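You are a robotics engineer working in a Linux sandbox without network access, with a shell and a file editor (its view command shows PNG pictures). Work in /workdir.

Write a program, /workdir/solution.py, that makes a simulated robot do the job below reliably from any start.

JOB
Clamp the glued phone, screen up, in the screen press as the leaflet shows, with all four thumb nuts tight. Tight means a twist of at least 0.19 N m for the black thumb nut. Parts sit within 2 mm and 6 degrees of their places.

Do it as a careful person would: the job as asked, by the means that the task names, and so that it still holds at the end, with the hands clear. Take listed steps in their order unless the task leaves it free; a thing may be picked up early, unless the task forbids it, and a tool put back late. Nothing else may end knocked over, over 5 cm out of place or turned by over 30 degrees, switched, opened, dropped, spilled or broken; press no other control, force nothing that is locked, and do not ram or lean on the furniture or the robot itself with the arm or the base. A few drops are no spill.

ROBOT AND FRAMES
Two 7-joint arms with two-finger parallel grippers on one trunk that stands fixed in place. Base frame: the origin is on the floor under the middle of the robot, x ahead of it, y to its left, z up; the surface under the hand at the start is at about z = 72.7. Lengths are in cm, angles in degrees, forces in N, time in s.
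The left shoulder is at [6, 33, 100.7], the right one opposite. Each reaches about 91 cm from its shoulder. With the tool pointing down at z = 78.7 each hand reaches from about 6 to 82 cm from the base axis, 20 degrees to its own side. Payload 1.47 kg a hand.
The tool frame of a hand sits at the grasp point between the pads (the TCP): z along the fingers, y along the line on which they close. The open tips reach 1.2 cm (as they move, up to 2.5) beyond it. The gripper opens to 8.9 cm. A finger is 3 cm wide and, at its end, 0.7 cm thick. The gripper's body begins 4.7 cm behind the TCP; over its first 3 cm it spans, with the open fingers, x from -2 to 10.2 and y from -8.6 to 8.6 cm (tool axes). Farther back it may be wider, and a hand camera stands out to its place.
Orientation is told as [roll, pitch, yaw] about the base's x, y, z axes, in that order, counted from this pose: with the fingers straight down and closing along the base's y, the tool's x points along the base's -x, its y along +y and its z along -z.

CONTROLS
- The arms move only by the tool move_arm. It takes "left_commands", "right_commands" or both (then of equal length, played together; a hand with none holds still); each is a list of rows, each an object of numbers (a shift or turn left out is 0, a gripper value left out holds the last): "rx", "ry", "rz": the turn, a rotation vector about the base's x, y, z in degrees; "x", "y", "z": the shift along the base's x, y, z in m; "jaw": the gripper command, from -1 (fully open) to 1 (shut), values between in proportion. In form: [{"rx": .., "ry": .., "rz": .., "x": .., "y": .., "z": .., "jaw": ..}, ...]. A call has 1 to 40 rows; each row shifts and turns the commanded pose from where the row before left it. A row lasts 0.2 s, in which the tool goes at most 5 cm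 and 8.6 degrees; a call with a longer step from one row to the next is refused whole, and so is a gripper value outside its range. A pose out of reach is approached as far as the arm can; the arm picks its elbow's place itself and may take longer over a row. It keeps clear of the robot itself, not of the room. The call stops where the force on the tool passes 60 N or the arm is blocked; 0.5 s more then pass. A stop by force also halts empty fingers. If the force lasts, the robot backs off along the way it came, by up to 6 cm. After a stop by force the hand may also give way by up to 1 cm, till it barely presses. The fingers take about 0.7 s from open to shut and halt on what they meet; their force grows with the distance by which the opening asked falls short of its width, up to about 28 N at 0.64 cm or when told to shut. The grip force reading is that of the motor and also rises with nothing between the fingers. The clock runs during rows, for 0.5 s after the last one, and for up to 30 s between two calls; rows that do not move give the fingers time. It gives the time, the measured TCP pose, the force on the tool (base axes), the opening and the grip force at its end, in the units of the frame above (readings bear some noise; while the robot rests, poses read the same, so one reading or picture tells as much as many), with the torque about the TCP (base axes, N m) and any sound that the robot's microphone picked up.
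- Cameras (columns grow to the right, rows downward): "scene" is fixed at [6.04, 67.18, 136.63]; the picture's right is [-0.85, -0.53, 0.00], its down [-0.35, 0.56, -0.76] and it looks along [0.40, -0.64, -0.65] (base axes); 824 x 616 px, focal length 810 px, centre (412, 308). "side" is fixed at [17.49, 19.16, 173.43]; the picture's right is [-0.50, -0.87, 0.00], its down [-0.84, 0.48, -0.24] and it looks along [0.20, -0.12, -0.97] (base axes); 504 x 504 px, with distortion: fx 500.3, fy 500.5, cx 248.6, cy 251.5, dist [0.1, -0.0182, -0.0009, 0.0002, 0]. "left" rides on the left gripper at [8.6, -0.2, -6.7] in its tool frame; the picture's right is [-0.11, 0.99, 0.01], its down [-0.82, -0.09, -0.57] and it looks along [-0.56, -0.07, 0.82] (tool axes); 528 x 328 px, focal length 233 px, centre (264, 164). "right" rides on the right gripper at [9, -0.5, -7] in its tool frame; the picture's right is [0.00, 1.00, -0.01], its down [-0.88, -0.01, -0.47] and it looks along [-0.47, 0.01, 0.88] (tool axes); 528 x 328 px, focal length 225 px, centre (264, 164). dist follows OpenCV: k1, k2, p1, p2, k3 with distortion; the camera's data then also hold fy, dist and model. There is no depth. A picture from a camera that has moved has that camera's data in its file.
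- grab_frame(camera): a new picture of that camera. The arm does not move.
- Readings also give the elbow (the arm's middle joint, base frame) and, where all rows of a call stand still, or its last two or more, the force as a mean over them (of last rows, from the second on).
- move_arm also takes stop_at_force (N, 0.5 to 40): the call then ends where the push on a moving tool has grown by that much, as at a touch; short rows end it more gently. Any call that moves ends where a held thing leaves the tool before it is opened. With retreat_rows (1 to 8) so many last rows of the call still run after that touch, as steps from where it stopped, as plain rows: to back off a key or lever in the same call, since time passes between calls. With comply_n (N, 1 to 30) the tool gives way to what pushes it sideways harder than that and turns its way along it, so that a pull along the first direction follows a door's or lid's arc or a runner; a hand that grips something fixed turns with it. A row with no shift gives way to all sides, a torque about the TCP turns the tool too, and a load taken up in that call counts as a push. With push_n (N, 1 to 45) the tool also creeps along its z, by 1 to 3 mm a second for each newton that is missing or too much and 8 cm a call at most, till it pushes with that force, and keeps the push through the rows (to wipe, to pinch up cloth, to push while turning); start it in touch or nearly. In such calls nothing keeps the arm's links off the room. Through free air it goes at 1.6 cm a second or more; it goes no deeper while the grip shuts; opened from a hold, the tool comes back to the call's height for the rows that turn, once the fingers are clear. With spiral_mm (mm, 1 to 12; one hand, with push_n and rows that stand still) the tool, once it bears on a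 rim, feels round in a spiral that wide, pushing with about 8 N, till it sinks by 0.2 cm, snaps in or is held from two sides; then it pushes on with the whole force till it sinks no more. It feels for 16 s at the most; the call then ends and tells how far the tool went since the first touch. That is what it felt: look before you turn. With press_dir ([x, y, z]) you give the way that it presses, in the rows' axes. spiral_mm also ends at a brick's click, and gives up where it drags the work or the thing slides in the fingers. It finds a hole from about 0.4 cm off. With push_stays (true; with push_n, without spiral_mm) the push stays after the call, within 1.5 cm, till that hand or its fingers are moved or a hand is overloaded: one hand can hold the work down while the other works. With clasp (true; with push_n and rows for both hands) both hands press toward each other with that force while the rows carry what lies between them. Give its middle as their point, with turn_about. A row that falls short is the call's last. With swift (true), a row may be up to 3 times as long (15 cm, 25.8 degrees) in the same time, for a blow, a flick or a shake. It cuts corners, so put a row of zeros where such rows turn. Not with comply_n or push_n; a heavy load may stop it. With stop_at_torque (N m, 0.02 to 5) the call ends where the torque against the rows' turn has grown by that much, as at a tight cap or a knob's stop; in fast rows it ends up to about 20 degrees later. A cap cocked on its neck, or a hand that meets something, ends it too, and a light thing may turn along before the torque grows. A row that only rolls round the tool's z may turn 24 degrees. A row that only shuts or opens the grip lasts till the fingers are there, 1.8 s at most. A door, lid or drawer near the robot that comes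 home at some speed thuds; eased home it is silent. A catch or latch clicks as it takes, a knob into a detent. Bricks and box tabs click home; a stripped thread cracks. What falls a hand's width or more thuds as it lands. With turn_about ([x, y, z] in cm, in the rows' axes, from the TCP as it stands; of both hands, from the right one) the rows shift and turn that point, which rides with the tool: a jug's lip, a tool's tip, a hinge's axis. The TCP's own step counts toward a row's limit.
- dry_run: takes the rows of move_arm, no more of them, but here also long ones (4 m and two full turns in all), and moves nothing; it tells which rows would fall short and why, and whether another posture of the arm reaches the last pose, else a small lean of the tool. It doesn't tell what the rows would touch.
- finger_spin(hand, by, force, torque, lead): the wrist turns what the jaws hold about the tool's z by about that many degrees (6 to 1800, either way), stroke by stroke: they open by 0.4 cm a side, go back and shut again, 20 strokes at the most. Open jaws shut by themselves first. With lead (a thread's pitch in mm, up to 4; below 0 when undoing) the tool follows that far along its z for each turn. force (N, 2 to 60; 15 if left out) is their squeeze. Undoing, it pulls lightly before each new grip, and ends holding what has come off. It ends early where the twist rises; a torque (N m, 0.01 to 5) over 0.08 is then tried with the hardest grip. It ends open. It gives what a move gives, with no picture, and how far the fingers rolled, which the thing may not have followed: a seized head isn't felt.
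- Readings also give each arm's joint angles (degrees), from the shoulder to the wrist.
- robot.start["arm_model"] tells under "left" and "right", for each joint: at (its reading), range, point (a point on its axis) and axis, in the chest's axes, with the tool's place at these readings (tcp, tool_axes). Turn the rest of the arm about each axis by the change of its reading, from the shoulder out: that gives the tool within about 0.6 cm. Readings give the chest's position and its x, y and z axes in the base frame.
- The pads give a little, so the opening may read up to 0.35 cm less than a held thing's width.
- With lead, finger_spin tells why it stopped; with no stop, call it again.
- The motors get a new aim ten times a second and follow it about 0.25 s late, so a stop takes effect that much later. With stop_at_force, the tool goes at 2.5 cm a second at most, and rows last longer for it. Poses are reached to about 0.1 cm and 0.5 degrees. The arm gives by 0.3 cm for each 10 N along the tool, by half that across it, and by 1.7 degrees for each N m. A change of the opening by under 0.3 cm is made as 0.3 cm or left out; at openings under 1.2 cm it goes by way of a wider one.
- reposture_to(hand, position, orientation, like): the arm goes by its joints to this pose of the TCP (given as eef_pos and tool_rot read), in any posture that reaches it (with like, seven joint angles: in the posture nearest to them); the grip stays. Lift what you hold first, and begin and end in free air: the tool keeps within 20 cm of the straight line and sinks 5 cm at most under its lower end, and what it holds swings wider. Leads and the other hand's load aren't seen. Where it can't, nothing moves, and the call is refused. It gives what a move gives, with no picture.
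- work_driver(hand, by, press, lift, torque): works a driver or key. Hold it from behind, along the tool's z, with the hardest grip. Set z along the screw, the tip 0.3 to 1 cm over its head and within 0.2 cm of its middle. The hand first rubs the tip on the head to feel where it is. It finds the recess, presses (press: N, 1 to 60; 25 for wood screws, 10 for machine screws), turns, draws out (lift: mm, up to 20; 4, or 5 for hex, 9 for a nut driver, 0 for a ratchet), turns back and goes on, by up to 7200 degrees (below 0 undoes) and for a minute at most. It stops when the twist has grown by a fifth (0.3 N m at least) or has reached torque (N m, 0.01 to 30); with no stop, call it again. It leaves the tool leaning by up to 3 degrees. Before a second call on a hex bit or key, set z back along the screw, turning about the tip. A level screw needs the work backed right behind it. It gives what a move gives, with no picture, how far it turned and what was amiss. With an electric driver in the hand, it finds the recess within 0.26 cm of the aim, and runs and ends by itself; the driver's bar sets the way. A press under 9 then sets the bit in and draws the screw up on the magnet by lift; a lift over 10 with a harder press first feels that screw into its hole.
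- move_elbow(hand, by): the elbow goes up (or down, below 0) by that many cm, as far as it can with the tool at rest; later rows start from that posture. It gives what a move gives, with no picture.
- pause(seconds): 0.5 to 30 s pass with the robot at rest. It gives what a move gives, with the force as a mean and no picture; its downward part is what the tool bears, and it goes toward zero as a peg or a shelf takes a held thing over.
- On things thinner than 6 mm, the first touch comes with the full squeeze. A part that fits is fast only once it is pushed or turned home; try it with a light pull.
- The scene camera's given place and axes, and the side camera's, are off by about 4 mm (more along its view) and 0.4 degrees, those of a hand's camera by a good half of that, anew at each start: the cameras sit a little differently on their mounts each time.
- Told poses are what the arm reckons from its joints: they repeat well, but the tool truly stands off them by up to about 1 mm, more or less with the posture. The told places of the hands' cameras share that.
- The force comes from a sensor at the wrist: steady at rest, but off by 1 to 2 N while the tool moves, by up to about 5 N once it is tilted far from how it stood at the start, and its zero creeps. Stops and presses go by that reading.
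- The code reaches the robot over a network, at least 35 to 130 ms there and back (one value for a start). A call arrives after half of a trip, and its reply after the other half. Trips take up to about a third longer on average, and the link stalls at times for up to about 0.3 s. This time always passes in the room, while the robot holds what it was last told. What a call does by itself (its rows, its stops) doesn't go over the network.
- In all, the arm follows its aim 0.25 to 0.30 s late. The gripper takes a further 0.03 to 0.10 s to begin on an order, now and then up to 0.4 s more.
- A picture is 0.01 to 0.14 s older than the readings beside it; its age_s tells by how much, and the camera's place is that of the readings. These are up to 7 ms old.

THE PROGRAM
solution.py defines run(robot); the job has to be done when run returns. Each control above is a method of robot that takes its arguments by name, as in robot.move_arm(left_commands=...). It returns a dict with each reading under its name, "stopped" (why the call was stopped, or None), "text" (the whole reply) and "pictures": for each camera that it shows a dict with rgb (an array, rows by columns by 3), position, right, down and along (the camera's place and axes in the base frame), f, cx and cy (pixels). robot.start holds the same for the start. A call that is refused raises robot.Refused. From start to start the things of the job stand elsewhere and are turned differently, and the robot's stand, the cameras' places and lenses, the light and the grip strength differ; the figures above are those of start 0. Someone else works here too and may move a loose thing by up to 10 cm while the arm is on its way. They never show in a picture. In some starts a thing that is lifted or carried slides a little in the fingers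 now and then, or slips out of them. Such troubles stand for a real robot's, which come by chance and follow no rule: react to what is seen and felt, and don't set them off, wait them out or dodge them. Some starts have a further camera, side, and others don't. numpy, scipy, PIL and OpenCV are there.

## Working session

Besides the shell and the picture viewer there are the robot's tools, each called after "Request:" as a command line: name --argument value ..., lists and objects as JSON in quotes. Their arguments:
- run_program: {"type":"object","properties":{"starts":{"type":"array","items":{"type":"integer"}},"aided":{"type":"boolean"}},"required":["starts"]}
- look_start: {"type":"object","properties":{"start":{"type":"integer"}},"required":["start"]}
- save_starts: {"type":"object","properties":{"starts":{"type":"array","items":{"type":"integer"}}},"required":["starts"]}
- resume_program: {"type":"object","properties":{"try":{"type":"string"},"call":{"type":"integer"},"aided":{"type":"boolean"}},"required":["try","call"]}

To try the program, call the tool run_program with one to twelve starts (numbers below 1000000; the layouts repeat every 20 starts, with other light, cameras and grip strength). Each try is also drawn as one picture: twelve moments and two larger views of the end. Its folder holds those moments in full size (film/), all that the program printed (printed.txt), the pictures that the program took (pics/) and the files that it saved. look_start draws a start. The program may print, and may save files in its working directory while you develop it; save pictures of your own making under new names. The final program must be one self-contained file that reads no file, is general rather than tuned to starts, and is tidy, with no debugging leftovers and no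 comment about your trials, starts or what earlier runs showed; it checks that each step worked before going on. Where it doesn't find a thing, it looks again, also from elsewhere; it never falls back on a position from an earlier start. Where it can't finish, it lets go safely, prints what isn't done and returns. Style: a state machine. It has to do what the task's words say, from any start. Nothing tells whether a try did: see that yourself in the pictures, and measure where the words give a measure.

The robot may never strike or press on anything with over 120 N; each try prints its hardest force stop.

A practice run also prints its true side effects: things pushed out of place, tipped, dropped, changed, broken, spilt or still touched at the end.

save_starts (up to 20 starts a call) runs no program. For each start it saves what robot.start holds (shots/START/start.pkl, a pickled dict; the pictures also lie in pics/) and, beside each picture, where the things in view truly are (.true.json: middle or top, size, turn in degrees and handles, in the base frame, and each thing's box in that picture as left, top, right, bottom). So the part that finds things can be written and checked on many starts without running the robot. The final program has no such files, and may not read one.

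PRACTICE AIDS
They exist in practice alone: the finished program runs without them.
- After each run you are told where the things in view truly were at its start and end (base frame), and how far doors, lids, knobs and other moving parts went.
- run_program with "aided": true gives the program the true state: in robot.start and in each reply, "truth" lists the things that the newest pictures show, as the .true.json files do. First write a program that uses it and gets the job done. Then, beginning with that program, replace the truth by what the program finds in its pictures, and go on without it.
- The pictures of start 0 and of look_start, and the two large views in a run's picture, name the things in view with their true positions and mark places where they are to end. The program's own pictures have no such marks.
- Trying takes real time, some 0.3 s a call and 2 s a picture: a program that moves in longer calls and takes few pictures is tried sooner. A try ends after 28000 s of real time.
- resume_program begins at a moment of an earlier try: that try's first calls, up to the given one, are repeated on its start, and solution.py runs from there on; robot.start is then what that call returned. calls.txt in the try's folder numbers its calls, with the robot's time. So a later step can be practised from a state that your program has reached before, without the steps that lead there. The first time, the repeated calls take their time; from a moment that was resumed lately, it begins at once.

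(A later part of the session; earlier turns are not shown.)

```bash
cd /workdir && sed -n 296,315p src/p7_job.py && cat src/p4_bench.py && cat dbg.py dev.py ed.py
```

```text
    def survey(self):
        """Calibrate the cameras, and find the kit, the leaflet and the table."""
        for arm in self.arms:
            way = place_of(arm.home) - 7 * arm.side * Y - place_of(arm.pose)
            arm.follow([shifted(way * s) @ arm.pose for s in spread(0, 1, 4 / (1 + np.linalg.norm(way)))[1:]])
        for arm in self.arms:
            arm.unwind()
        views = []
        for arm in self.arms:
            shots = []
            for x, y, lean, width in ((56, 26, 25, FULL_OPEN), (58, 8, 30, 1.2), (50, 2, 15, 4.0), (46, 16, 10, 6.5)):
                arm.go(tool_pose([x, y * arm.side, 103], 180, lean), width)
                shots.append((arm.picture(), arm.pose, arm.width))
            arm.go(arm.home)
            arm.calibrate(shots)
            views += [arm.view_of(*shot) for shot in shots]
        bench = Bench.find(views)
        if bench is None or not bench.find_leaflet(views[1::4]):
            raise Setback("the press or its leaflet is not to be seen")
# ---------------------------------------------------------------- the bench

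ORDER = dict(dowel=2, mould=1, phone=1, pad=1, sleeve=4, plate=1, washer=4, nut=4)
ROUND = ("dowel", "sleeve", "washer", "nut")
SOFT = ("mould", "pad")
SURE = 0.5  # the quality of a match from which on a part counts as seen
CELL = 0.2  # of the charts in which parts are sought
# The patch of colour by which a part is noticed: half sizes (or radius, 0), and its heights.
PATCHES = dict(mould=(7.9, 2.8, [0.4]), phone=(4.83, 2.5, [0.76]), pad=(7.9, 2.7, [0.5]),
               nut=(0.6, 0, [1.45, 1.9]), plate=(2.86, 0.71, [1.9, 2.6]),
               sleeve=(0.85, 0, [0.9]), washer=(1.05, 0, [0.3, 1.0]), dowel=(0.45, 0, [0.4, 1.8]))
LOOKALIKES = dict(pad=["phone"], plate=["phone", "pad", "nut"], nut=["phone", "pad"],
                  washer=["phone"], dowel=["nut", "sleeve"])


@dataclass(eq=False)
class Part:
    kind: str
    pose: np.ndarray
    quality: float = 1.0
    seat: int = None  # which of its kind's seats it has
    run: float = 0.0  # of a nut: how far it has been turned down its thread
    snug: bool = False  # and whether it has been tightened


class Bench:
    """What is known of the kit, the leaflet and the parts."""

    def __init__(self, kit, scale):
        self.leaflet = self.table = None
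        self.gauged = False  # whether its height has been felt
        self.loose, self.fitted = [], []
        self.kit = self.base = kit  # the poses of the tray and of the press that stands on it
        self.set_scale(scale)

    def set_scale(self, scale):
        self.scale = scale
        self.press = press_shape().scaled(scale)
        self.tray = tray_shape().add(holders_shape()).scaled(scale)
        self.shapes = {kind: part_shape(kind).scaled(scale) for kind in ORDER}

    def move_press(self, pose):
        self.base = level([*pose[:2, 3], self.base[2, 3]], yaw_of(pose))
        for part in self.fitted:
            part.pose = self.seat(part.kind, part.seat)

    @classmethod
    def find(cls, views):
        """The bench, if the pictures show the tray with the press on it."""
        cell = 0.5
        xs, ys = np.arange(10, 100, cell), np.arange(-80, 70, cell)
        grid = lattice(xs, ys, [TABLE_GUESS + 0.8]).reshape(len(xs), len(ys), 3)
        green, yellow = chart_of(views, "table", grid), chart_of(views, "dowel", grid)
        layers = list(itertools.product(range(-30, 31, 2), (0.97, 1.0, 1.03)))
        scores = np.array([0.5 * stands_out(yellow, LABEL, yaw, 1.5, cell / size)
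                           - stands_out(green, TRAY, yaw, 2.0, cell / size)
                           for yaw, size in layers])
        for layer, row, column in peaks(scores, 0.1, 5, 6):
            yaw, size = layers[layer]
            guess = level(grid[row, column] - Z * TRAY_TOP, yaw)
            both = tray_shape().add(press_shape())
            kit = fit(both.scaled(size), guess, views, (0.7, 0.9, 0.7), (0, 0, 1.2),
                      stretch=0.015, slack=0.7)
            size *= kit.scale
            kit = fit(both.scaled(size), kit.pose, views, 0.3, (0, 0, 0.4), stretch=0.01, slack=0.7)
            size *= kit.scale
            if fit(press_shape().scaled(size), kit.pose, views, 0.1, 0.1, slack=0.7).score > 0.5:
                return cls(kit.pose, size)
        return None

    def find_press(self, views):
        """Follow the press, should it have been pushed on its tray."""
        for reach in (0, 10):
            ways = lattice(spread(-reach, reach, 2.5), spread(-reach, reach, 2.5), [0])
            best = max((fit(self.press, shifted(way) @ self.base, views, (0.7, 0.7, 0),
                            (0, 0, 2 + reach / 2), slack=0.7) for way in ways), key=lambda f: f.score)
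            log("again", place_of(best.pose) - place_of(self.base), turn_between(self.base, best.pose)[2], best.score, reach)  #DBG
            if best.score > 0.55:
                if distance(best.pose, self.base) + abs(turn_between(self.base, best.pose)[2]) / 4 > 0.5:
                    self.move_press(best.pose)
                return

    def at(self, x, y, z):
        """The pose of a place on the tray, given at scale 1."""
        return self.kit @ shifted(self.scale * np.array([x, y, z]))

    def on_press(self, x, y, z):
        return self.base @ shifted(self.scale * np.array([x, y, z]))

    def seat(self, kind, number):
        """The pose in which a part is to end."""
        below = dict(phone=["mould"], pad=["mould", "phone"], plate=["sleeve"],
                     washer=["sleeve", "plate"], nut=["sleeve", "plate", "washer"])
        height = sum(HEIGHTS[other] for other in below.get(kind, ()))
        if kind == "dowel":
            return self.on_press(*HOLES[number], -HOLE_DEPTH)
        return self.on_press(*(STUDS[number] if kind in ROUND else (0, 0)), height)

    def entry(self, kind):
        """The height of a part's underside where it first meets what guides it to its seat."""
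        dowels = HEIGHTS["dowel"] - HOLE_DEPTH
        return self.at(0, 0, dict(dowel=0, mould=dowels, phone=0.76, pad=dowels).get(kind, STUD_TOP))[2, 3]

    def free_seats(self, kind):
        taken = [part.seat for part in self.fitted if part.kind == kind]
        return [number for number in range(ORDER[kind]) if number not in taken]

    @property
    def due(self):
        """The kind of part that the leaflet calls for next."""
        return next((kind for kind in ORDER if self.free_seats(kind)), None)

    def seat_of(self, part):
        """The number of the free seat in or on which a round part stands, else None."""
        for number in self.free_seats(part.kind) if part.kind in ROUND and tilt_of(part.pose) < 10 else ():
            way = place_of(part.pose) - place_of(self.seat(part.kind, number))
            if np.linalg.norm(way[:2]) < 0.4 and way[2] < dict(dowel=1.0, nut=1.2).get(part.kind, 0.3):
                return number
        return None

    def obstacles(self, but=None):
        clouds = [self.cloud(part) for part in self.fitted + self.loose if part is not but]
        return np.vstack([carry(self.kit, self.tray.cloud), carry(self.base, self.press.cloud),
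                          self.leaflet] + clouds)

    def middle(self, part):
        return carry(part.pose, Z * HEIGHTS[part.kind] * self.scale / 2)

    def cloud(self, part):
        return carry(part.pose, self.shapes[part.kind].cloud)

    def balance(self, view):
        """Tell a picture the colour that the bare tray has in it."""
        x, y, hx, hy = TRAY
        spots = lattice(spread(x - hx + 1, x + hx - 1, 1), spread(y - hy + 1, y + hy - 1, 1),
                        [TRAY_TOP])
        spots = spots[(spots[:, 0] < -10) | (np.abs(spots[:, 1] + 8) < 1) | (spots[:, 1] < -26)
                      | (np.abs(spots[:, 1] - 8) < 1) | (spots[:, 0] > 10)]
        colours = view.colours(carry(self.kit, spots * self.scale))
        if len(colours) > 30:
            view.grey = np.median(colours, axis=0)
        return view

    def ground(self, points, parts=(), least=1.5):
        """The height at these points of the faces that are at least twice so wide."""
        height = np.full(len(points), self.at(0, 0, TABLE_TOP)[2, 3])
        things = [(self.tray, self.kit), (self.press, self.base)]
        for shape, pose in things + [(self.shapes[p.kind], p.pose) for p in parts]:
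            local = carry(inverse(pose), points)[:, :2]
            for solid in shape.solids[shape.solids[:, 3:5].min(1) > least]:
                over = (np.abs(local - solid[:2]) < solid[3:5]).all(1)
                height[over] = np.maximum(height[over], pose[2, 3] + solid[2] + solid[5])
        return height

    def find_leaflet(self, views):
        guesses = [self.at(x, y, TABLE_TOP + 0.4) @ turned(Z * yaw)
                   for x in (16, 20) for y in spread(-15, 15, 6) for yaw in spread(-21, 21, 7)]
        card, views = leaflet_shape(), [view.behind([(self.tray, self.kit, 0.7)]) for view in views]
        fits = [fit(card, guess, views, (1.2, 1.8, 0), (0, 0, 2.2), "table", stretch=0.03,
                    pivot=place_of(guess), slack=0.7) for guess in guesses]
        best = max(fits, key=lambda f: f.score * np.sqrt(f.length))
        self.leaflet = carry(best.pose, card.cloud * best.scale)
        log('leaflet', place_of(inverse(self.kit) @ best.pose), yaw_of(best.pose) - yaw_of(self.kit), best.score)  #DBG
        return best.score > 0.6

    def patch(self, part):
        """Points that outline the part's patch of colour."""
        hx, hy, _ = PATCHES[part.kind]
        cloud = self.shapes[part.kind].cloud
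        if part.kind in ("phone", "plate"):
            heights = [HEIGHTS[part.kind], cloud[:, 2].max() / self.scale]
            cloud = lattice([-hx, hx], [-hy, hy], heights) * self.scale
        return carry(part.pose, cloud)

    def settled(self, kind, pose):
        """The pose put exactly on what is under it; None where it rests on something unknown."""
        shape = self.shapes[kind]
        if kind in ("dowel", "sleeve", "washer") and tilt_of(pose) > 135:  # both ends are alike
            pose = pose @ turned(X * 180, shape.middle)
        if tilt_of(pose) < (4.0 if kind in ROUND else 1.5):
            pose = level(place_of(pose), yaw_of(pose))
        elif abs(tilt_of(pose) - 90) < 5:
            pose = turned(swing_between(pose[:3, 2], pose[:3, 2] * [1, 1, 0]), carry(pose, shape.middle)) @ pose
        points = carry(pose, np.vstack([shape.cloud, [0, 0, 0]]))
        pegs = kind == "washer" and tilt_of(pose) < 1
        gap = (points[:, 2] - self.ground(points, self.fitted, 0.6 if pegs else 1.5)).min()
        return shifted(-Z * gap) @ pose if abs(gap) < 0.35 else None

    def measure(self, part, views, doubt=1.0):
        """The part as it lies in the pictures, from a guess that is about right."""
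        kind, shape, slant = part.kind, self.shapes[part.kind], tilt_of(part.pose)
        askew = abs(slant - 90 * round(slant / 90)) > 3
        tilt = 4.0 if askew else dict(nut=4.0, plate=2.0, dowel=0.0, sleeve=0.0).get(kind, 1.0)
        yaw = 4.0 if kind not in ROUND else 10.0 if slant > 20 else 0.0
        found = fit(shape, part.pose, views, (0.2 * doubt, 0.2 * doubt, 0.3 if tilt else 0.08),
                    (tilt, tilt, yaw * doubt), kind, slack=0.5)
        rest = self.settled(kind, found.pose)
        if rest is not None:
            found = fit(shape, rest, views, (0.12, 0.12, 0), (0, 0, yaw / 8), kind, stretch=0.01, slack=0.5)
        part = Part(kind, found.pose)
        colour = overlap(views, kind, self.patch(part))
        outline = max(found.score, colour) if kind in ("dowel", "sleeve") else found.score  # they gleam
        part.quality = outline ** 2 * min(colour / 0.7, 1)
        part.detail = (found.score, colour)  #DBG
        return part

    def blind(self, kind, views):
        """The views without the known things that look like this kind."""
        x, y, hx, hy = LABEL
        outlines = [self.leaflet] + [self.cloud(p) for p in self.loose
                                     if p.kind in LOOKALIKES.get(kind, ())]
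        if kind in ("dowel", "washer"):
            corners = lattice([x - hx, x + hx], [y - hy, y + hy], [TRAY_TOP])
            outlines.append(carry(self.kit, corners * self.scale))
        return [view.without(outlines) for view in views]

    def area(self):
        """A grid of points on the table all round the kit."""
        xs, ys = np.arange(-36, 28, CELL), np.arange(-56, 56, CELL)
        return carry(self.at(0, 0, TABLE_TOP), lattice(xs, ys, [0])).reshape(len(xs), len(ys), 3)

    def find_table(self, views):
        """Note over which points of the area the table lies."""
        green = (chart_of(views, "table", self.area()) > 0.5).astype(np.uint8)
        green = cv2.morphologyEx(green, cv2.MORPH_OPEN, np.ones((9, 9)))
        hull = cv2.convexHull(cv2.findNonZero(green))
        self.table = cv2.fillConvexPoly(green, hull, 1)

    def candidates(self, kind, views):
        """For each patch of the kind's colour, the poses in which a part may rest there."""
        hx, hy, heights = PATCHES[kind]
        grid, small = self.area(), kind in ROUND
        ground = self.ground(grid.reshape(-1, 3), self.fitted + self.loose * small).reshape(grid.shape[:2])
        near = np.ones((11, 11) if small else (21, 21))
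        floors = [np.dstack([grid[..., :2], spill(ground, near)]) for spill in (cv2.dilate, cv2.erode)]
        sign = -1 if kind == "nut" else 1  # a nut is noticed by its bright middle
        charts = [sign * chart_of(views, kind, floor + Z * height) for floor in floors for height in heights]
        layers = list(itertools.product(charts, [0] if small else range(0, 180, 10)))
        scores = np.array([stands_out(chart, (0, 0, hx, hy), yaw, 0.7, CELL / self.scale)
                           for chart, yaw in layers]) * (cv2.dilate if small else cv2.erode)(self.table, near)
        for layer, row, column in peaks(scores, 0.2, 11, ORDER[kind] + 8):
            places = np.unique([floor[row, column] for floor in floors], axis=0)
            yield [level(place, yaw_of(self.kit) + layers[layer][1]) for place in places]
        for x, y in WASHER_PEGS if kind == "washer" else ():
            yield [self.at(x, y, RISER_TOP)]
        for number in self.free_seats(kind) if kind == self.due and small else ():
            seat = shifted(Z * THREAD * (kind == "nut")) @ self.seat(kind, number)
            yield [seat, shifted(Z * 0.4) @ seat]

    def tumbled(self, kind, views, rest):
        """The part, lying any way near a resting pose, that best covers a patch of its colour."""
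        chance, parts = np.random.default_rng(0), [Part(kind, rest)]
        for way, turn in ((0.4, 60), (0.3, 30), (0.15, 15), (0.08, 8)):
            way, turn = (way, turn) if kind in ROUND else (way * np.array([1, 1, 4]), turn / 5)
            parts += [Part(kind, shifted(chance.normal(0, way, 3))
                           @ turned(chance.normal(0, turn, 3), self.middle(part)) @ part.pose)
                      for part in parts * (240 // len(parts))]
            parts = sorted(parts, key=lambda part: -overlap(views, kind, self.patch(part)))[:6]
        return parts

    def search(self, kind, views, thorough=False):
        """The parts of a kind that the pictures show, the surest first."""
        views, parts = self.blind(kind, views), []
        for rests in self.candidates(kind, views):
            spot = place_of(rests[0]) + Z
            close = sorted(views, key=lambda view: (not view.sees(spot[None], 12)[0],
                                                    np.linalg.norm(place_of(view.pose) - spot)))[:3]
            guesses = [Part(kind, rest) for rest in rests]
            for rest in rests if kind in ("dowel", "sleeve") else ():
                guesses.append(max((Part(kind, rest @ turned(Z * a) @ shifted(X * b) @ lying(kind, self.scale))
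                                    for a in range(0, 180, 20) for b in (-0.6, 0, 0.6)),
                                   key=lambda part: overlap(close, kind, self.patch(part))))
            if thorough:
                guesses += self.tumbled(kind, close, rests[-1])
            if kind == "phone":
                guesses = [Part(kind, guess.pose @ turned(Z * a) @ shifted(X * 0.2))
                           for guess in guesses for a in (0, 180)]
            parts.append(max((self.measure(guess, close) for guess in guesses), key=lambda part: part.quality))
        found = []
        for part in sorted(parts, key=lambda p: -p.quality):
            if part.quality > SURE and all(np.linalg.norm(self.middle(part) - self.middle(p)) > 1.5 for p in found):
                found.append(part)
        return found

    def take_stock(self, views):
        """Find all the parts that are still loose; one that is due may lie any way."""
        self.loose = []
        for kind in filter(self.free_seats, PATCHES):
            alike = (kind, "dowel") if kind == self.due else ROUND
            fitted = [self.middle(part) for part in self.fitted if part.kind in alike]
            for thorough in (False, True):
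                found = [part for part in self.search(kind, views, thorough) if all(
                    np.linalg.norm((self.middle(part) - other)[:2]) > 1.2 for other in fitted)]
                log("stock", kind, *[f"{self.middle(p)} t{tilt_of(p.pose):.0f} q{p.quality:.2f}" for p in found])  #DBG
                if kind != self.due or len(found) >= len(self.free_seats(kind)):
                    break
            self.loose += found[:len(self.free_seats(kind))]


import pickle, time, os
np.set_printoptions(precision=2, suppress=True, linewidth=250)
CALLS = [0]
def log(*a):
    with open("log.txt", "a") as f:
        print(f"[{CALLS[0]}]", *[round(float(x), 3) if isinstance(x, (float, np.floating)) else x for x in a], file=f)
class Counted:
    def __init__(s, r):
        s.r, s.start, s.Refused, s.last = r, r.start, r.Refused, r.start
    def __getattr__(s, n):
        if n.startswith('__'): raise AttributeError(n)
        def f(**k):
            CALLS[0] += 1
            o = getattr(s.r, n)(**k)
            if n == "grab_frame":
                pickle.dump(dict(o, last={k: v for k, v in s.last.items() if k != "pictures"}), open(f"v{CALLS[0]:04d}.pkl", "wb"))
            elif n != "dry_run":
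                s.last = o
                if o["stopped"]: log("  stop:", o["stopped"][:170])
            return o
        return f
RESUME = None
def checkpoint(job, state):
    r = job.robot
    for o in [job] + job.arms: o.robot = None
    for a in job.arms: a.readings = {k: v for k, v in a.readings.items() if k != "pictures"}
    class P(pickle.Pickler):
        def persistent_id(s, o):
            return o.__name__ if isinstance(o, type) and globals().get(o.__name__) is o else None
    P(open(f"c{CALLS[0]:04d}_{state.name}.pkl", "wb")).dump((job, state.name, CALLS[0]))
    for o in [job] + job.arms: o.robot = r
def unpickle(f):
    class U(pickle.Unpickler):
        def persistent_load(s, n): return globals()[n]
    return U(open(f, "rb")).load()
def restore(robot):
    job, state, CALLS[0] = unpickle(RESUME)
    for o in [job] + job.arms: o.robot = robot
    for a in job.arms: a.readings = robot.start if "left_eef_pos" in robot.start else a.readings
    return job, State[state]
def resume(robot):
    job, state = restore(robot)
    job.run(state)
def resume(robot):
    job, state = restore(robot)
    job.bench.set_scale(job.bench.scale); vars(job.bench).setdefault('base', job.bench.kit)
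    for k, v in vars(Job(robot)).items(): vars(job).setdefault(k, v)
    job.run(state)
import glob,pickle,json,os,sys,time
exec(''.join(open(f).read() for f in sorted(glob.glob('/workdir/src/p*.py'))))
exec(open('/workdir/dbg.py').read())
from montage import montage
np.set_printoptions(precision=2,suppress=True,linewidth=200)
def overlay(view,items,size=None,pad=12,k=2):
    P=[]
    for shape,pose in items:
        e=shape.edges_from((inverse(pose)@view.pose)[:3,3],view.focal);p=carry(pose,e[:,:3]);P.append(view.project(p[view.sees(p)]))
    im=np.clip(view.image[...,::-1],0,255).astype(np.uint8);lo=np.zeros(2)
    if size and len(P[0]):
        lo=np.maximum(P[0].min(0)-pad,0).astype(int);hi=(P[0].max(0)+pad).astype(int);im=im[lo[1]:hi[1],lo[0]:hi[0]]
    if size: k=size/max(im.shape)
    im=cv2.resize(im,None,fx=k,fy=k,interpolation=cv2.INTER_CUBIC)
    for j,uv in enumerate(P):
        for q in (uv-lo+.5)*k: cv2.circle(im,(int(q[0]),int(q[1])),1 if k>3 else 0,[(0,255,255),(255,0,255),(0,255,0)][j%3],-1)
    return im
DOWN_=np.diag([-1.,1.,-1.,1.])
def toolpose(rd,h):
    p=shifted(rd[h+'_eef_pos']);p[:3,:3]=Rotation.from_euler('xyz',rd[h+'_tool_rot'],degrees=True).as_matrix();return p@DOWN_
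def load(pattern):
    out=[]
    for f in sorted(glob.glob(pattern)):
        d=pickle.load(open(f,'rb'));(h,p),=d['pictures'].items();out.append((h,p,d['last']))
    return out
def calib(D):
    M=inverse(toolpose(D[0][2],D[0][0]))@camera_pose(D[0][1])
    F=fit([finger_outline(rd[h+'_width']) for h,p,rd in D],np.eye(4),[View(p,M) for h,p,rd in D],(0.15,0.15,0.3),0.15,axes=M[:3,:3],pivot=place_of(M),slack=0.1,noise=1.0)
    return inverse(M)@inverse(F.pose)@M
def mkviews(D,E):
    V=[]
    for h,p,rd in D:
        v=View(p,camera_pose(p)@E);v.covers.append((finger_shape(rd[h+'_width']),toolpose(rd,h),0.15));V.append(v)
    return V
def survey(s):
    V=[]
    for c in 'lr':
        D=load(f'runs/006_start{s}/{c}?.pkl');V+=mkviews(D,calib(D))
    return V
NAMES={'brass dowel':'dowel','blue mould':'mould','glued phone':'phone','foam pad':'pad','clear pressure plate':'plate','red stop sleeve':'sleeve','white washer':'washer','black thumb nut':'nut'}
def truth(s):
    T={}
    for f in glob.glob(f'shots/{s}/pics/*.true.json'):
        for t in json.load(open(f))['things']:
            if t['name'] in NAMES: T[tuple(t['centre'])]=t
    return list(T.values())
def bench(s):
    V=survey(s);kit,sc=pickle.load(open(f'tmp/kit{s}.pkl','rb'))
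    kit[2,3]={1:74.6,5:72.9,8:74.42,9:72.92,10:73.2,13:74.27}[s]+1.335*sc-.15
    k=fit(tray_shape().add(press_shape()).scaled(sc),kit,V,(.2,.2,0),(0,0,.3),stretch=.01,slack=1.)
    B=Bench(k.pose,sc*k.scale)
    for v in V: B.balance(v)
    return B,V
def log(*a): print(*a)
def ckpt(run,call):
    f=[f for f in sorted(glob.glob(f'runs/{run}/c[0-9]*.pkl')) if int(os.path.basename(f)[1:5])<=call][-1]
    return unpickle(f)[0]
def viewat(job,run,call):
    (h,p,rd),=load(f'runs/{run}/v{call:04d}.pkl');a=job.arms[h=='right'];a.readings=rd;job.arm=a
    return job.bench.balance(a.view_of(p,a.pose,a.width))
def zoom(v,items,centre,half=30,k=8):
    u=np.clip(v.project(np.array([centre]))[0].round().astype(int),half,v.size-half);im=cv2.resize(v.image[u[1]-half:u[1]+half,u[0]-half:u[0]+half,::-1].astype(np.uint8),None,fx=k,fy=k,interpolation=cv2.INTER_CUBIC)
    for j,(S,P) in enumerate(items):
        e=carry(P,S.edges_from((inverse(P)@v.pose)[:3,3],v.focal)[:,:3])
        for w in (v.project(e[v.sees(e)])-u+half+.5)*k: cv2.circle(im,(int(w[0]),int(w[1])),1,[(0,255,255),(255,0,255),(0,255,0)][j%3],-1)
    return im
import glob
def path(n): return glob.glob(f'/workdir/src/p{n}*.py')[0]
def sub(n,*pairs):
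    p=path(n);s=open(p).read()
    for a,b in zip(pairs[::2],pairs[1::2]):
        assert s.count(a)==1,(s.count(a),a);s=s.replace(a,b)
    open(p,'w').write(s)
def span(n,a,b,new):
    p=path(n);s=open(p).read();assert s.count(a)==1,(s.count(a),a);i=s.index(a);j=s.index(b,i+1) if b else len(s)
    open(p,'w').write(s[:i]+new+s[j:])
```

```bash
cd /workdir && cat src/p1_geometry.py src/p2_models.py
```

```text
"""Clamp the glued phone in the screen press, in the leaflet's order.

Dowels, mould, phone, foam pad, stop sleeves, pressure plate, washers, thumb nuts.

Each hand's camera is calibrated on its own fingers. Every thing is then located by
fitting the edges of its model to pictures, and every part is guided home by a picture
that shows both the part and the press. Lengths are in cm, angles in degrees.
"""
import contextlib
import copy
import itertools
from dataclasses import dataclass, replace
from enum import Enum, auto
from functools import cached_property

import cv2
import numpy as np
from scipy.spatial.transform import Rotation

# ---------------------------------------------------------------- geometry

X, Y, Z = np.eye(3)


def unit(v):
    return v / np.maximum(np.linalg.norm(v, axis=-1, keepdims=True), 1e-9)


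def wrap(angle):
    return (angle + 180) % 360 - 180


def shifted(vector):
    pose = np.eye(4)
    pose[:3, 3] = vector
    return pose


def turned(vector, about=(0, 0, 0)):
    pose = np.eye(4)
    pose[:3, :3] = cv2.Rodrigues(np.radians(np.asarray(vector, float)))[0]
    pose[:3, 3] = about - pose[:3, :3] @ about
    return pose


def inverse(pose):
    return np.linalg.inv(pose)


def carry(pose, points):
    return np.asarray(points) @ pose[:3, :3].T + pose[:3, 3]


def place_of(pose):
    return pose[:3, 3].copy()


def turn_between(a, b):
    """The rotation vector, in base axes, that turns pose a like pose b."""
    return Rotation.from_matrix(b[:3, :3] @ a[:3, :3].T).as_rotvec(degrees=True)


def distance(a, b):
    return np.linalg.norm(a[:3, 3] - b[:3, 3])


def angle_between(u, v):
    return np.degrees(np.arccos(np.clip(u @ v, -1, 1)))


def swing_between(u, v):
    """The least rotation vector that turns direction u into v."""
    return unit(np.cross(u, v)) * angle_between(u, v)


def heading(v):
    return np.degrees(np.arctan2(v[1], v[0]))


def yaw_of(pose):
    return heading(pose[:3, 0])


def tilt_of(pose):
    return angle_between(pose[:3, 2], Z)


def level(position, yaw=0.0):
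    return shifted(position) @ turned(Z * yaw)


def compass(count):
    """So many level unit vectors, evenly spread."""
    a = np.arange(count) * 2 * np.pi / count
    return np.c_[np.cos(a), np.sin(a), 0 * a]


def spread(low, high, step):
    return np.linspace(low, high, int(np.ceil((high - low) / step)) + 1)


def lattice(*axes):
    return np.stack(np.meshgrid(*axes, indexing="ij"), -1).reshape(-1, len(axes))


# ---------------------------------------------------------------- models

class Shape:
    """Upright blocks and posts with marks on them: their edges and their surface."""

    def __init__(self):
        # An edge sample: point, step along the edge, normals of both faces, and the
        # height of the side face where the edge shows against that face too.
        self.edges = np.zeros((0, 13))
        self.solids = np.zeros((0, 8))  # middle, half sizes, whether round, whether clear
        self.cloud = np.zeros((0, 3))

    def _edge(self, points, steps, face, side, rim=0.0):
        columns = [np.broadcast_to(c, points.shape) for c in (points, steps, face, side)]
        self.edges = np.vstack([self.edges, np.c_[np.hstack(columns), [rim] * len(points)]])

    def line(self, a, b, face=Z, side=Z, rim=0.0, step=0.25):
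        a, b = np.array(a, float), np.array(b, float)
        count = int(np.clip(np.linalg.norm(b - a) / step, 3, 100))
        points = a + np.outer(np.arange(count) + 0.5, b - a) / count
        self._edge(points, (b - a) / count, face, side, rim)
        return self

    def ring(self, x, y, z, radius, face=Z, outline=False, rim=0.0):
        out = compass(int(12 + 20 * radius))
        steps = np.cross(Z, out) * 2 * np.pi * radius / len(out)
        self._edge([x, y, z] + out * radius, steps, face, out if outline else face, rim)
        return self

    def frame(self, x, y, z, hx, hy, corner=0.1, face=Z, outline=False, rim=0.0):
        for out, far, half in ((X, hx, hy), (-X, hx, hy), (Y, hy, hx), (-Y, hy, hx)):
            middle, along = [x, y, z] + out * far, np.cross(Z, out) * (half - corner)
            self.line(middle - along, middle + along, face, out if outline else face, rim)
        return self

    def block(self, x, y, hx, hy, low, high, corner=0.1, rim=False, clear=False):
        self.frame(x, y, high, hx, hy, corner, Z, True, rim * (high - low))
        self.frame(x, y, low, hx, hy, corner, -Z, True)
        if high - low > 1.5:
            for a, b in CORNERS:
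                foot = np.array([x + a * (hx - 0.04), y + b * (hy - 0.04), low + 0.2])
                self.line(foot, foot + Z * (high - low - 0.4), a * X, b * Y)
        solid = [x, y, (low + high) / 2, hx, hy, (high - low) / 2, False, clear]
        self.solids = np.vstack([self.solids, solid])
        xs, ys = spread(-hx, hx, 0.5), spread(-hy, hy, 0.5)
        points = np.vstack([lattice(xs, [-hy, hy], [low, high]),
                            lattice([-hx, hx], ys, [low, high]),
                            lattice(xs[2:-1:2], ys[2:-1:2], [low, high])])
        self.cloud = np.vstack([self.cloud, points + [x, y, 0]])
        return self

    def post(self, x, y, radius, low, high, chamfer=0.0, rim=False):
        self.ring(x, y, high - chamfer, radius, Z, True, rim * (high - low))
        self.ring(x, y, low + chamfer, radius, -Z, True)
        solid = [x, y, (low + high) / 2, radius, radius, (high - low) / 2 - chamfer, True, False]
        self.solids = np.vstack([self.solids, solid])
        out = compass(int(6 + 10 * radius)) * radius
        self.cloud = np.vstack([self.cloud] + [out + [x, y, z] for z in spread(low, high, 1)])
        return self

    def add(self, other, offset=(0, 0, 0), scale=1.0):
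        edges, solids = other.edges.copy(), other.solids.copy()
        for rows in (edges, solids):
            rows[:, :6] *= np.resize(scale, 6)
            rows[:, :3] += offset
        self.edges = np.vstack([self.edges, edges])
        self.solids = np.vstack([self.solids, solids])
        self.cloud = np.vstack([self.cloud, other.cloud * scale + offset])
        return self

    def scaled(self, scale):
        return Shape().add(self, scale=scale)

    @property
    def middle(self):
        return (self.cloud.min(0) + self.cloud.max(0)) / 2

    def hides(self, points, eye, grow=-0.01):
        """Which of the points the shape covers, seen from the eye."""
        hidden = np.zeros(len(points), bool)
        ray = eye - points + 1e-9
        for solid in self.solids[self.solids[:, 7] == 0]:
            start, half = points - solid[:3], solid[3:6] + grow
            a, b = (-half - start) / ray, (half - start) / ray
            enter = np.maximum(np.minimum(a, b).max(1), 0)
            leave = np.minimum(np.maximum(a, b).min(1), 1)
            if solid[6]:
                square = (ray[:, :2] ** 2).sum(1)
                nearest = -(start[:, :2] * ray[:, :2]).sum(1) / square
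                chord = nearest ** 2 - ((start[:, :2] ** 2).sum(1) - half[0] ** 2) / square
                chord = np.sqrt(np.maximum(chord, 0))
                enter = np.maximum(enter, nearest - chord)
                leave = np.minimum(leave, nearest + chord)
            hidden |= enter < leave
        return hidden

    def edges_from(self, eye, focal):
        """Points and steps of the edges that a camera at the eye sees."""
        edges = self.edges
        look = eye - edges[:, :3]
        face, side = (look * edges[:, 6:9]).sum(1), (look * edges[:, 9:12]).sum(1)
        mark = (edges[:, 6:9] == edges[:, 9:12]).all(1)
        apart = edges[:, 12] * side * focal / (look ** 2).sum(1) > 3
        seen = [edges[(face * side < 0) | ((face > 0) & (mark | apart)), :6]]
        for x, y, z, radius, _, half in self.solids[self.solids[:, 6] > 0, :6]:
            toward = (eye - [x, y, z]) * [1, 1, 0]
            cosine = radius / max(np.linalg.norm(toward), 1e-6)
            count = int(2 * half / 0.15)
            if cosine < 0.9 and count:
                heights = np.outer(((np.arange(count) + 0.5) * 2 / count - 1) * half, Z)
                for sine in np.sqrt(1 - cosine ** 2) * np.array([-1, 1]):
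                    out = cosine * unit(toward) + sine * np.cross(Z, unit(toward))
                    seen.append(np.c_[[x, y, z] + radius * out + heights, [Z * 0.15] * count])
        seen = np.vstack(seen)
        return seen[~self.hides(seen[:, :3], eye)]


# The kit at scale 1. Its frame: the middle of the press's top face, x toward the leaflet.
CORNERS = ((1, 1), (-1, -1), (1, -1), (-1, 1))
STUDS = [(5.63 * a, 4.66 * b) for a, b in CORNERS]
HOLES = [(6.99, 0.0), (-6.99, 0.0)]
HOLE_DEPTH = 0.89
THREAD, PITCH = 0.82, 0.125  # a nut slides down its stud till it is THREAD above the washer
TABLE_GUESS = 72.7  # the height of the table that the job tells; pictures refine it
STUD_TOP, TRAY_TOP, TABLE_TOP = 4.64, -1.335, -2.09
TRAY = (-2.385, 0.12, 14.39, 33.96)  # middle and half sizes, as for those below
PRESS = (0.0, 0.0, 8.925, 6.395)
LABEL = (11.1, 27.0, 0.8, 6.1)
RISERS = [(1.05, 12.6, 5.8, 1.92), (2.0, 21.6, 4.62, 1.92), (1.05, 30.1, 5.8, 1.92),
          (3.65, -16.5, 4.35, 3.35)]
RISER_TOP = -0.56
PEG_ROW = (-10.45, -16.42, -22.39, -28.36)
WASHER_PEGS = [(-7.8, y) for y in PEG_ROW]
SLEEVE_PEGS = [(-12.0, y) for y in (10.5, 15.85, 21.2, 26.5)]
SOCKETS = [(-13.1, 3.8), (-13.1, -3.8)]
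LEAFLET_HALF, LEAFLET_HEIGHT, LEAFLET_LEAN = 20.5, 30.0, 30.0
HEIGHTS = dict(dowel=2.62, mould=0.47, phone=0.76, pad=0.57, sleeve=1.87, plate=0.76,
               washer=0.4, nut=1.45)


def press_shape():
    shape = Shape().block(*PRESS, TRAY_TOP + 0.1, 0, rim=True)
    for x, y in STUDS:
        shape.post(x, y, 0.38, -0.1, STUD_TOP, chamfer=0.08).ring(x, y, STUD_TOP, 0.275)
    for x, y in HOLES:
        shape.ring(x, y, 0, 0.405)
    return shape


def tray_shape():
    return Shape().block(*TRAY, TABLE_TOP, TRAY_TOP, rim=True)


def holders_shape():
    """The pegs, sockets and risers that are fixed on the tray."""
    shape = Shape()
    for x, y in WASHER_PEGS:
        shape.post(x, y, 0.7, TRAY_TOP, RISER_TOP).post(x, y, 0.33, RISER_TOP, -0.15)
    for y in PEG_ROW:
        shape.post(-13.35, y, 0.3, TRAY_TOP, -0.4)
    for x, y in SLEEVE_PEGS:
        shape.post(x, y, 0.33, TRAY_TOP, -0.2)
    for x, y in SOCKETS:
        shape.post(x, y, 0.8, TRAY_TOP, -0.5)
    for riser in RISERS:
        shape.block(*riser, TRAY_TOP, RISER_TOP)
    return shape


def leaflet_shape():
    """The leaning card; its origin is the middle of its lower edge."""
    up = turned(Y * LEAFLET_LEAN)[:3, 2]
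    front, across = np.cross(up, Y), Y * LEAFLET_HALF
    shape = Shape().line(-across, across, front, front)
    for foot in (-across, across):
        shape.line(foot, foot + up * LEAFLET_HEIGHT, front, front)
    grid = lattice(spread(0, LEAFLET_HEIGHT, 1.5), spread(-LEAFLET_HALF, LEAFLET_HALF, 1.5))
    shape.cloud = grid @ [up, Y]
    return shape


def part_shape(kind):
    """A part; its origin is the middle of its underside, x its long axis."""
    shape, top = Shape(), HEIGHTS[kind]
    if kind == "dowel":
        shape.post(0, 0, 0.375, 0, top, chamfer=0.08)
    elif kind == "sleeve":
        shape.post(0, 0, 0.85, 0, top, rim=True).ring(0, 0, top, 0.43).ring(0, 0, 0, 0.43, -Z)
    elif kind == "washer":
        shape.post(0, 0, 1.045, 0, top, rim=True).ring(0, 0, top, 0.445)
    elif kind == "nut":
        shape.post(0, 0, 1.4, 0.5, top).post(0, 0, 0.8, 0, 0.5)
        shape.ring(0, 0, top, 0.38).ring(0, 0, top, 0.61)
    elif kind == "phone":
        shape.block(0, 0, 5.87, 2.78, 0, top, corner=0.7, rim=True)
        shape.frame(-0.204, 0, top, 4.835, 2.506)  # the screen; the earpiece is toward +x
    elif kind == "plate":
        shape.block(0, 0, 7.35, 6.1, 0, top, corner=0.6, clear=True)
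        shape.block(0, 0, 2.86, 0.71, top, 2.85)
    elif kind == "pad":
        shape.block(0, 0, 7.92, 2.7, 0, top, corner=0.7)
    elif kind == "mould":
        shape.block(0, 0, 7.92, 2.8, 0, top, corner=0.7)
        for a, b in CORNERS:
            shape.block(4.25 * a, 3.02 * b, 0.68, 0.18, 0, 0.76)
        for a in (-1, 1):
            shape.block(6.1 * a, 0, 0.15, 2.1, top, 0.76)
    if kind in ("mould", "pad"):
        for x, y in HOLES:
            shape.ring(x, y, top, 0.45 if kind == "pad" else 0.425)
    return shape


def lying(kind, scale):
    """The pose of a dowel or sleeve on its side, along x, in the frame of the spot under it."""
    return (shifted(Z * WIDTHS[kind] * scale / 2) @ turned(Y * 90)
            @ shifted(-Z * HEIGHTS[kind] * scale / 2))


def tip_reach(width):
    """How far the fingertips reach beyond the TCP at an opening."""
    return np.sqrt(5.37 ** 2 - (width / 2 - 0.927) ** 2) - 2.896


def finger_outline(width):
    """The fingers' edges that the hand's camera sees against the room, in the tool frame."""
    shape = Shape()
    for a, b in (((-1.368, 0.017, -3.2), (-1.368, 0.017, -0.5)),
                 ((-1.1, 0.017, 0), (1.0, 0.017, 0)),
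                 ((1.577, 0.27, 0), (1.577, 0.52, 0)),
                 ((1.7, 0.693, -0.4), (1.7, 0.693, -1.3)),
                 ((0.894, 1.391, -2.0), (0.894, 1.391, -3.1))):
        for side in (-1, 1):
            ends = (np.array([a, b]) + [0, width / 2, tip_reach(width)]) * [1, side, 1]
            shape.line(*ends, X, X, step=0.1)
    return shape


def finger_boxes(width, play=0.0):
    """Fingers and knuckles in the tool frame (middles, half sizes), as they open by play."""
    gap, tip = width / 2, tip_reach(width)
    return np.array([(0, side * (gap + hy + play / 4), tip - back, hx, hy + play / 4, hz)
                     for side in (-1, 1) for back, hx, hy, hz in (
                         (0.8, 1.55, 0.35, 0.8), (2.7, 1.6, 0.5, 1.1),
                         (4.9, 1.7, 1.4, 1.1), (7.5, 1.7, 2.3, 1.5))])


def finger_shape(width):
    shape = Shape()
    shape.solids = np.pad(finger_boxes(width), ((0, 0), (0, 2)))
    return shape


SKIN = 0.16  # fingertips touch a surface when pictures put them this far above it
HAND_BOXES = np.array([(8.9, 0, -6.9, 1.8, 2.2, 1.2),  # camera
                       (8.0, 0, -11.0, 4.3, 2.2, 3.5),  # its back and bracket
                       (0, 0, -7.5, 3.2, 5.8, 2.5),  # housing
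                       (0, 0, -20.0, 4.4, 6.2, 10.0),  # wrist
                       (-5.4, 0, -12.6, 1.7, 2.2, 2.7)])  # box on the housing's back
```

```bash
cd /workdir && cat src/p3_vision.py; cat sm.sh lg.sh t26.py t28.py
```

```text
# ---------------------------------------------------------------- pictures

class View:
    """A picture with its camera's pose, and the things known to stand in its way."""

    def __init__(self, picture, pose=None):
        rgb = picture["rgb"]
        self.pose = camera_pose(picture) if pose is None else pose
        self.focal = picture["f"]
        self.centre = np.array([picture["cx"], picture["cy"]]) - 0.5
        self.size = np.array(rgb.shape[1::-1])
        if "dist" in picture:
            ideal = np.diag([self.focal, self.focal, 1.0])
            ideal[:2, 2] = self.centre
            lens = ideal.copy()
            lens[1, 1] = picture["fy"]
            rgb = cv2.undistort(rgb, lens, np.array(picture["dist"], float), None, ideal)
        self.image = cv2.GaussianBlur(rgb.astype(np.float32), (0, 0), 0.6)
        steps = np.linalg.norm(np.diff(self.image[::4], axis=1), axis=2)
        self.grain = 0.7 + np.median(steps)
        self.covers = []  # (shape, pose, margin)
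        self.grey = np.full(3, 140.0)  # the tray's colour in this picture
        self._features = {}

    def project(self, points):
        local = carry(inverse(self.pose), points)
        return local[:, :2] / np.maximum(local[:, 2:], 1e-3) * self.focal + self.centre

    def sees(self, points, border=3):
        pixels = self.project(points)
        seen = ((pixels > border) & (pixels < self.size - 1 - border)).all(1)
        for shape, pose, margin in self.covers:
            into = inverse(pose)
            seen[seen] = ~shape.hides(carry(into, points[seen]), (into @ self.pose)[:3, 3], margin)
        return seen

    @cached_property
    def clear(self):
        """A picture that is 1 where nothing known stands in the way, else 0."""
        columns, rows = (np.arange(1.5, n, 4) for n in self.size)
        rays = (lattice(rows, columns)[:, ::-1] - self.centre) / self.focal
        seen = self.sees(carry(self.pose, 100 * np.c_[rays, np.ones(len(rays))]), border=2)
        return cv2.resize(seen.reshape(len(rows), -1).astype(np.float32), self.size)

    def without(self, outlines):
        """The same view, blind within the outline of each set of points."""
        view = copy.copy(self)
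        view.clear = self.clear.copy()
        for points in outlines:
            ahead = points[carry(inverse(self.pose), points)[:, 2] > 2]
            if len(ahead):
                hull = cv2.convexHull(self.project(ahead).round().astype(np.int32))
                cv2.fillConvexPoly(view.clear, hull, 0)
                cv2.polylines(view.clear, [hull], True, 0, 4)
        return view

    def behind(self, covers):
        """The same view, with more things known to stand in its way."""
        view = copy.copy(self)
        view.covers = self.covers + covers
        return view

    def colours(self, points):
        """The colours at those of the points that are in sight."""
        pixels = self.project(points[self.sees(points)]).round().astype(int)
        return self.image[pixels[:, 1], pixels[:, 0]]

    def feature(self, kind):
        if kind not in self._features:
            self._features[kind] = likeness(kind, self.image, self.grey)
        return self._features[kind]


def camera_pose(picture):
    pose = shifted(picture["position"])
    axes = np.array([picture["right"], picture["down"], picture["along"]]).T
    pose[:3, :3] = Rotation.from_matrix(axes).as_matrix()
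    return pose


def sample(image, pixels):
    pixels = np.ascontiguousarray(pixels, np.float32)
    return cv2.remap(image, pixels, None, cv2.INTER_CUBIC, borderMode=cv2.BORDER_REPLICATE)


def likeness(kind, colours, grey):
    """How much colours look like a kind of thing: about 0 on the tray, 1 on the thing."""
    r, g, b = np.moveaxis(np.log((colours + 8) / (grey + 8)).astype(np.float32), -1, 0)
    if kind == "sleeve":
        return np.clip((r - g - 0.25) / 0.55, 0, 1.5)
    if kind == "dowel":
        return np.clip((np.minimum(r, g + 0.1) - b) / 0.6 - 3 * np.maximum(r - g - 0.5, 0), 0, 1.5)
    if kind == "mould":
        return np.clip(np.minimum(b - r - 0.2, 4 * (b - g) + 0.2) / 0.6, 0, 1.5)
    if kind == "table":
        return np.clip(np.minimum(g - r, 2 * (g - b) + 0.6) / 0.25, -0.5, 2.5)
    if kind == "washer":
        return np.clip((r + np.clip(r - b, -0.1, 0.2)) / 0.35, -1.5, 3)
    return -np.maximum(np.maximum(r, g), b) / 0.8


@dataclass
class Fit:
    pose: np.ndarray
    scale: float = 1.0
    score: float = 0.0  # the share of the edges in sight that the pictures bear out
    length: float = 0.0  # of the edges in sight, in pixels


class Profiles:
    """The strength of a picture's edges across each visible edge of a posed shape."""

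    def __init__(self, view, shape, pose, scale, pivot, span, kind):
        eye = (inverse(pose) @ view.pose)[:3, 3] / scale
        edges = shape.edges_from(eye, view.focal) * scale
        edges = edges[view.sees(carry(pose, edges[:, :3]))]
        self.count = len(edges)
        if not self.count:
            return
        points = carry(pose, edges[:, :3])
        pixels = view.project(points)
        along = (view.project(carry(pose, edges[:, :3] + 0.01 * edges[:, 3:])) - pixels) * 100
        self.length = np.minimum(np.linalg.norm(along, axis=1), 3.0)
        along = unit(along)
        self.across = along[:, ::-1] * [1, -1]
        self.step = 0.25 if span < 6 else 0.5
        gap = int(1 / self.step)
        offsets = np.arange(-np.ceil(span) - 0.5, np.ceil(span) + 0.6, self.step)
        self.offsets = offsets[gap // 2:-gap // 2]
        spots = pixels[:, None] + offsets[:, None] * self.across[:, None]
        image = view.image if kind is None else 70 * view.feature(kind)
        values = np.atleast_3d(sum(sample(image, spots + k * along[:, None]) for k in (-1, 0, 1)))
        self.slope = np.linalg.norm(values[:, gap:] - values[:, :-gap], axis=2) / 3 / view.grain
        local = carry(inverse(view.pose), points)
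        moves = np.c_[self.across, -(self.across * local[:, :2]).sum(1) / local[:, 2]]
        moves = moves * view.focal / local[:, 2:] @ view.pose[:3, :3].T
        self.jacobian = np.c_[moves, np.radians(np.cross(points - pivot, moves)),
                              (moves * (points - place_of(pose))).sum(1)]

    def merit(self, changes, blur):
        """How well the edges would meet after each of these changes of the pose."""
        strength = cv2.GaussianBlur(self.slope ** 2 / (self.slope ** 2 + 25), (31, 1), blur)
        column = (self.jacobian @ changes.T - self.offsets[0]) / self.step
        column = np.clip(column.round().astype(int), 0, len(self.offsets) - 1)
        return self.length @ np.take_along_axis(strength, column, 1)

    def nearest(self, width):
        """For each sample the offset of the likeliest edge, and how distinct that is."""
        slope, rows = self.slope, np.arange(self.count)
        peaks = (slope[:, 1:-1] >= slope[:, 2:]) & (slope[:, 1:-1] >= slope[:, :-2])
        rank = peaks * slope[:, 1:-1] * np.exp(-0.5 * (self.offsets[1:-1] / width) ** 2)
        best = rank.argmax(1) + 1
        a, b, c = (slope[rows, best + k] for k in (-1, 0, 1))
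        between = np.clip(0.5 * (a - c) / np.minimum(a - 2 * b + c, -1e-6), -1, 1)
        return self.offsets[best] + self.step * between, np.clip((b - 0.9) / 1.3, 0, 1)


def fit(shape, guess, views, shift, swing, kind=None, stretch=0.0, axes=np.eye(3),
        pivot=None, slack=0.25, noise=0.5):
    """Fit a shape's edges to pictures.

    shift, swing (along and about the axes) and stretch tell how far off the guess may be.
    kind names the colour that guides the first, coarse search. Each of several pictures
    may be off as a whole by slack pixels. shape may be a list, one for each picture.
    """
    shapes = shape if isinstance(shape, list) else [shape] * len(views)
    if pivot is None:
        pivot = carry(guess, shapes[0].middle)
    basis = np.zeros((7, 7))
    basis[:3, :3], basis[3:6, 3:6], basis[6, 6] = axes * shift, axes * swing, stretch

    def posed(state):
        change = basis @ state[:7]
        return shifted(change[:3]) @ turned(change[3:6], pivot) @ guess, 1 + change[6]

    def measure(state, span, colour):
        found = [Profiles(v, s, *posed(state), pivot, span, colour) for v, s in zip(views, shapes)]
        return [(i, p) for i, p in enumerate(found) if p.count]

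    state = np.zeros(7 + 2 * len(views))
    profiles = measure(state, 2, None)
    if not profiles:
        return Fit(guess)
    doubt = max(np.linalg.norm(p.jacobian @ basis, axis=1).mean() for _, p in profiles)
    trials = np.random.default_rng(0).normal(size=(700, 7))
    trials[0], breadth = 0, 1.2
    while doubt * breadth > 1.0:
        changes = trials * breadth
        profiles = measure(state, np.clip(3 * doubt * breadth, 6, 45), kind)
        merit = sum(p.merit(changes @ basis.T, 1 + 0.4 * doubt * breadth) for _, p in profiles)
        merit = merit * (1 - 0.01 * ((state[:7] + changes)[:, basis.any(0)] ** 2).sum(1))
        state[:7] += changes[merit.argmax()]
        breadth *= 0.4
    for width, colour in ((2.0, kind), (1.5, kind), (1.2, None), (0.9, None), (0.9, None)):
        rows = []
        for i, p in measure(state, 5, colour):
            jacobian = np.zeros((p.count, len(state)))
            jacobian[:, :7] = p.jacobian @ basis
            jacobian[:, 7 + 2 * i:9 + 2 * i] = p.across * slack * (len(views) > 1)
            rows.append(np.c_[np.transpose(p.nearest(width)), p.length, jacobian])
        if not rows:
            return Fit(guess)
        rows = np.vstack(rows)
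        (offset, distinct, length), jacobian = rows[:, :3].T, rows[:, 3:]
        offset = offset + jacobian[:, :7] @ state[:7]
        for tolerance in width * np.array([1.0, 0.7, 0.5, 0.4]):
            miss = offset - jacobian @ state
            weight = distinct * length / 3 / noise ** 2 / (1 + (miss / tolerance) ** 2)
            normal = jacobian.T @ (jacobian * weight[:, None]) + np.eye(len(state))
            state = np.linalg.solve(normal, jacobian.T @ (weight * offset))
    met = np.clip(1.5 - np.abs(offset - jacobian @ state), 0, 1)
    return Fit(*posed(state), (met * distinct) @ length / length.sum(), length.sum())


def chart_of(views, kind, points):
    """How much each of a grid of points looks like a kind of thing in the pictures."""
    total, weights = np.zeros((2,) + points.shape[:2], np.float32)
    for view in views:
        pixels = view.project(points.reshape(-1, 3)).reshape(*points.shape[:2], 2).clip(-9, 9999)
        look = place_of(view.pose) - points
        weight = (sample(view.clear, pixels) > 0.9) * (look[..., 2] / (look ** 2).sum(2)) ** 3
        total += weight * sample(view.feature(kind), pixels)
        weights += weight
    return total / np.maximum(weights, 1e-20)


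def stands_out(chart, box, yaw, band, cell):
    """For each cell, how much a box there (a disc, without hy) differs from the band round it."""
    mx, my, hx, hy = box
    reach = int((np.hypot(abs(mx) + hx, abs(my) + hy) + band) / cell) + 1
    rows, columns = np.mgrid[-reach:reach + 1, -reach:reach + 1] * cell
    c, s = np.cos(np.radians(yaw)), np.sin(np.radians(yaw))
    x, y = np.abs(c * rows + s * columns - mx), np.abs(c * columns - s * rows - my)
    out = np.maximum(x - hx, y - hy) if hy else np.hypot(x, y) - hx
    inner, outer = (out < 0) & (out > -2 * band), (out > 0.3 * band) & (out < band)
    return cv2.filter2D(chart, -1, inner / inner.sum() - outer / outer.sum())


def peaks(scores, floor, apart, most):
    """(layer, row, column) of the highest places in a stack of charts."""
    best = scores.max(0)
    rows, columns = np.nonzero((best > floor) & (best >= cv2.dilate(best, np.ones((apart, apart)))))
    order = np.argsort(-best[rows, columns])[:most]
    return [(scores[:, r, c].argmax(), r, c) for r, c in zip(rows[order], columns[order])]


def overlap(views, kind, points):
    """How well the outline of these points agrees with a patch of the kind's colour."""
    common, either = 0.0, 1e-6
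    for view in views:
        pixels = view.project(points)
        band = int(0.5 * view.focal / np.linalg.norm(points[0] - place_of(view.pose))) + 1
        low = np.clip(pixels.min(0) - band - 1, 0, view.size).astype(int)
        high = np.clip(pixels.max(0) + band + 2, 0, view.size).astype(int)
        if (high - low).min() < 3 or np.abs(pixels).max() > 2000:
            continue
        hull = cv2.convexHull(((pixels - low) * 16).astype(np.int32))
        inner = cv2.fillConvexPoly(np.zeros((high - low)[::-1], np.uint8), hull, 1, shift=4)
        outer = cv2.dilate(inner, np.ones((2 * band + 1,) * 2)) - inner
        window = np.s_[low[1]:high[1], low[0]:high[0]]
        like, clear = view.feature(kind)[window], view.clear[window] > 0.9
        if (inner * clear).sum() > 10 and (outer * clear).sum() > 10:
            around = np.percentile(like[(outer > 0) & clear], 40)
            contrast = max(np.percentile(like[(inner > 0) & clear], 60) - around, 0.5)
            patch = (like > around + contrast / 2) & clear
            common += (inner * patch).sum()
            either += (inner * clear).sum() + (outer * patch).sum()
    return common / either


#!/bin/bash
# summary of the last (or given) batch
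n=${1:-$(ls /workdir/runs | tail -1 | cut -c1-3)}
for d in /workdir/runs/${n}_*; do echo "== $(basename $d) $(grep STATE $d/log.txt | sed -n '1p;$p' | tr '\n' ' ')"; grep "SETBACK\|SLID\|dry" $d/log.txt | cut -c1-150; done
#!/bin/bash
d=${1:-$(ls /workdir/runs | tail -1)}
grep -v "STATE\|the force on the tool changed" /workdir/runs/$d/log.txt | sed 's/; the commanded pose.*//; s/  */ /g; s/\[ /[/g; s/ \]/]/g' | cut -c1-190
from t22 import *
ims=[];L=[]
for r,b,k in [('034_start4',c,'washer') for c in (463,540,585,604,623)]+[('034_start9',156,'dowel'),('034_start9',432,'sleeve'),('034_start14',719,'nut'),('034_start4',194,'phone'),('034_start19',236,'pad')]:
    job,V=views(r,b);B=job.bench;B.set_scale(B.scale)
    order=list(PATCHES);B.loose=[p for p in B.loose if order.index(p.kind)<order.index(k)]
    t=time.time();F=B.search(k,V,True);print(r,b,k,round(time.time()-t,1),*[f"{B.middle(p)} t{tilt_of(p.pose):.0f} h{heading(p.pose[:3,2]):.0f} q{p.quality:.2f}" for p in F])
from dev import *
def swivel(a):
    P=a.pose;w=place_of(P)-24.7*P[:3,2]-a.shoulder;o=unit(w);e=a.read('elbow')-a.shoulder;e=e-o*(e@o);u=unit(Z-o*o[2])
    return np.degrees(np.arctan2(np.cross(u,e)@o,u@e))
for r in sys.argv[1:]:
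    out=[]
    for f in sorted(glob.glob(f'runs/{r}/c*CHOOSE.pkl')+glob.glob(f'runs/{r}/c*RECOVER.pkl')):
        job=unpickle(f)[0];a=job.arm
        out.append(f"{a.name[0]}{swivel(a):.0f}"+('!' if 'RECOVER' in f else ''))
        if f.endswith(('0700_RECOVER.pkl','0171_RECOVER.pkl','0208_RECOVER.pkl')): print(f,a.read('elbow'),a.read('joint angles'),a.read('force'),place_of(a.pose),a.pose[:3,2])
    print(r,' '.join(out))
```

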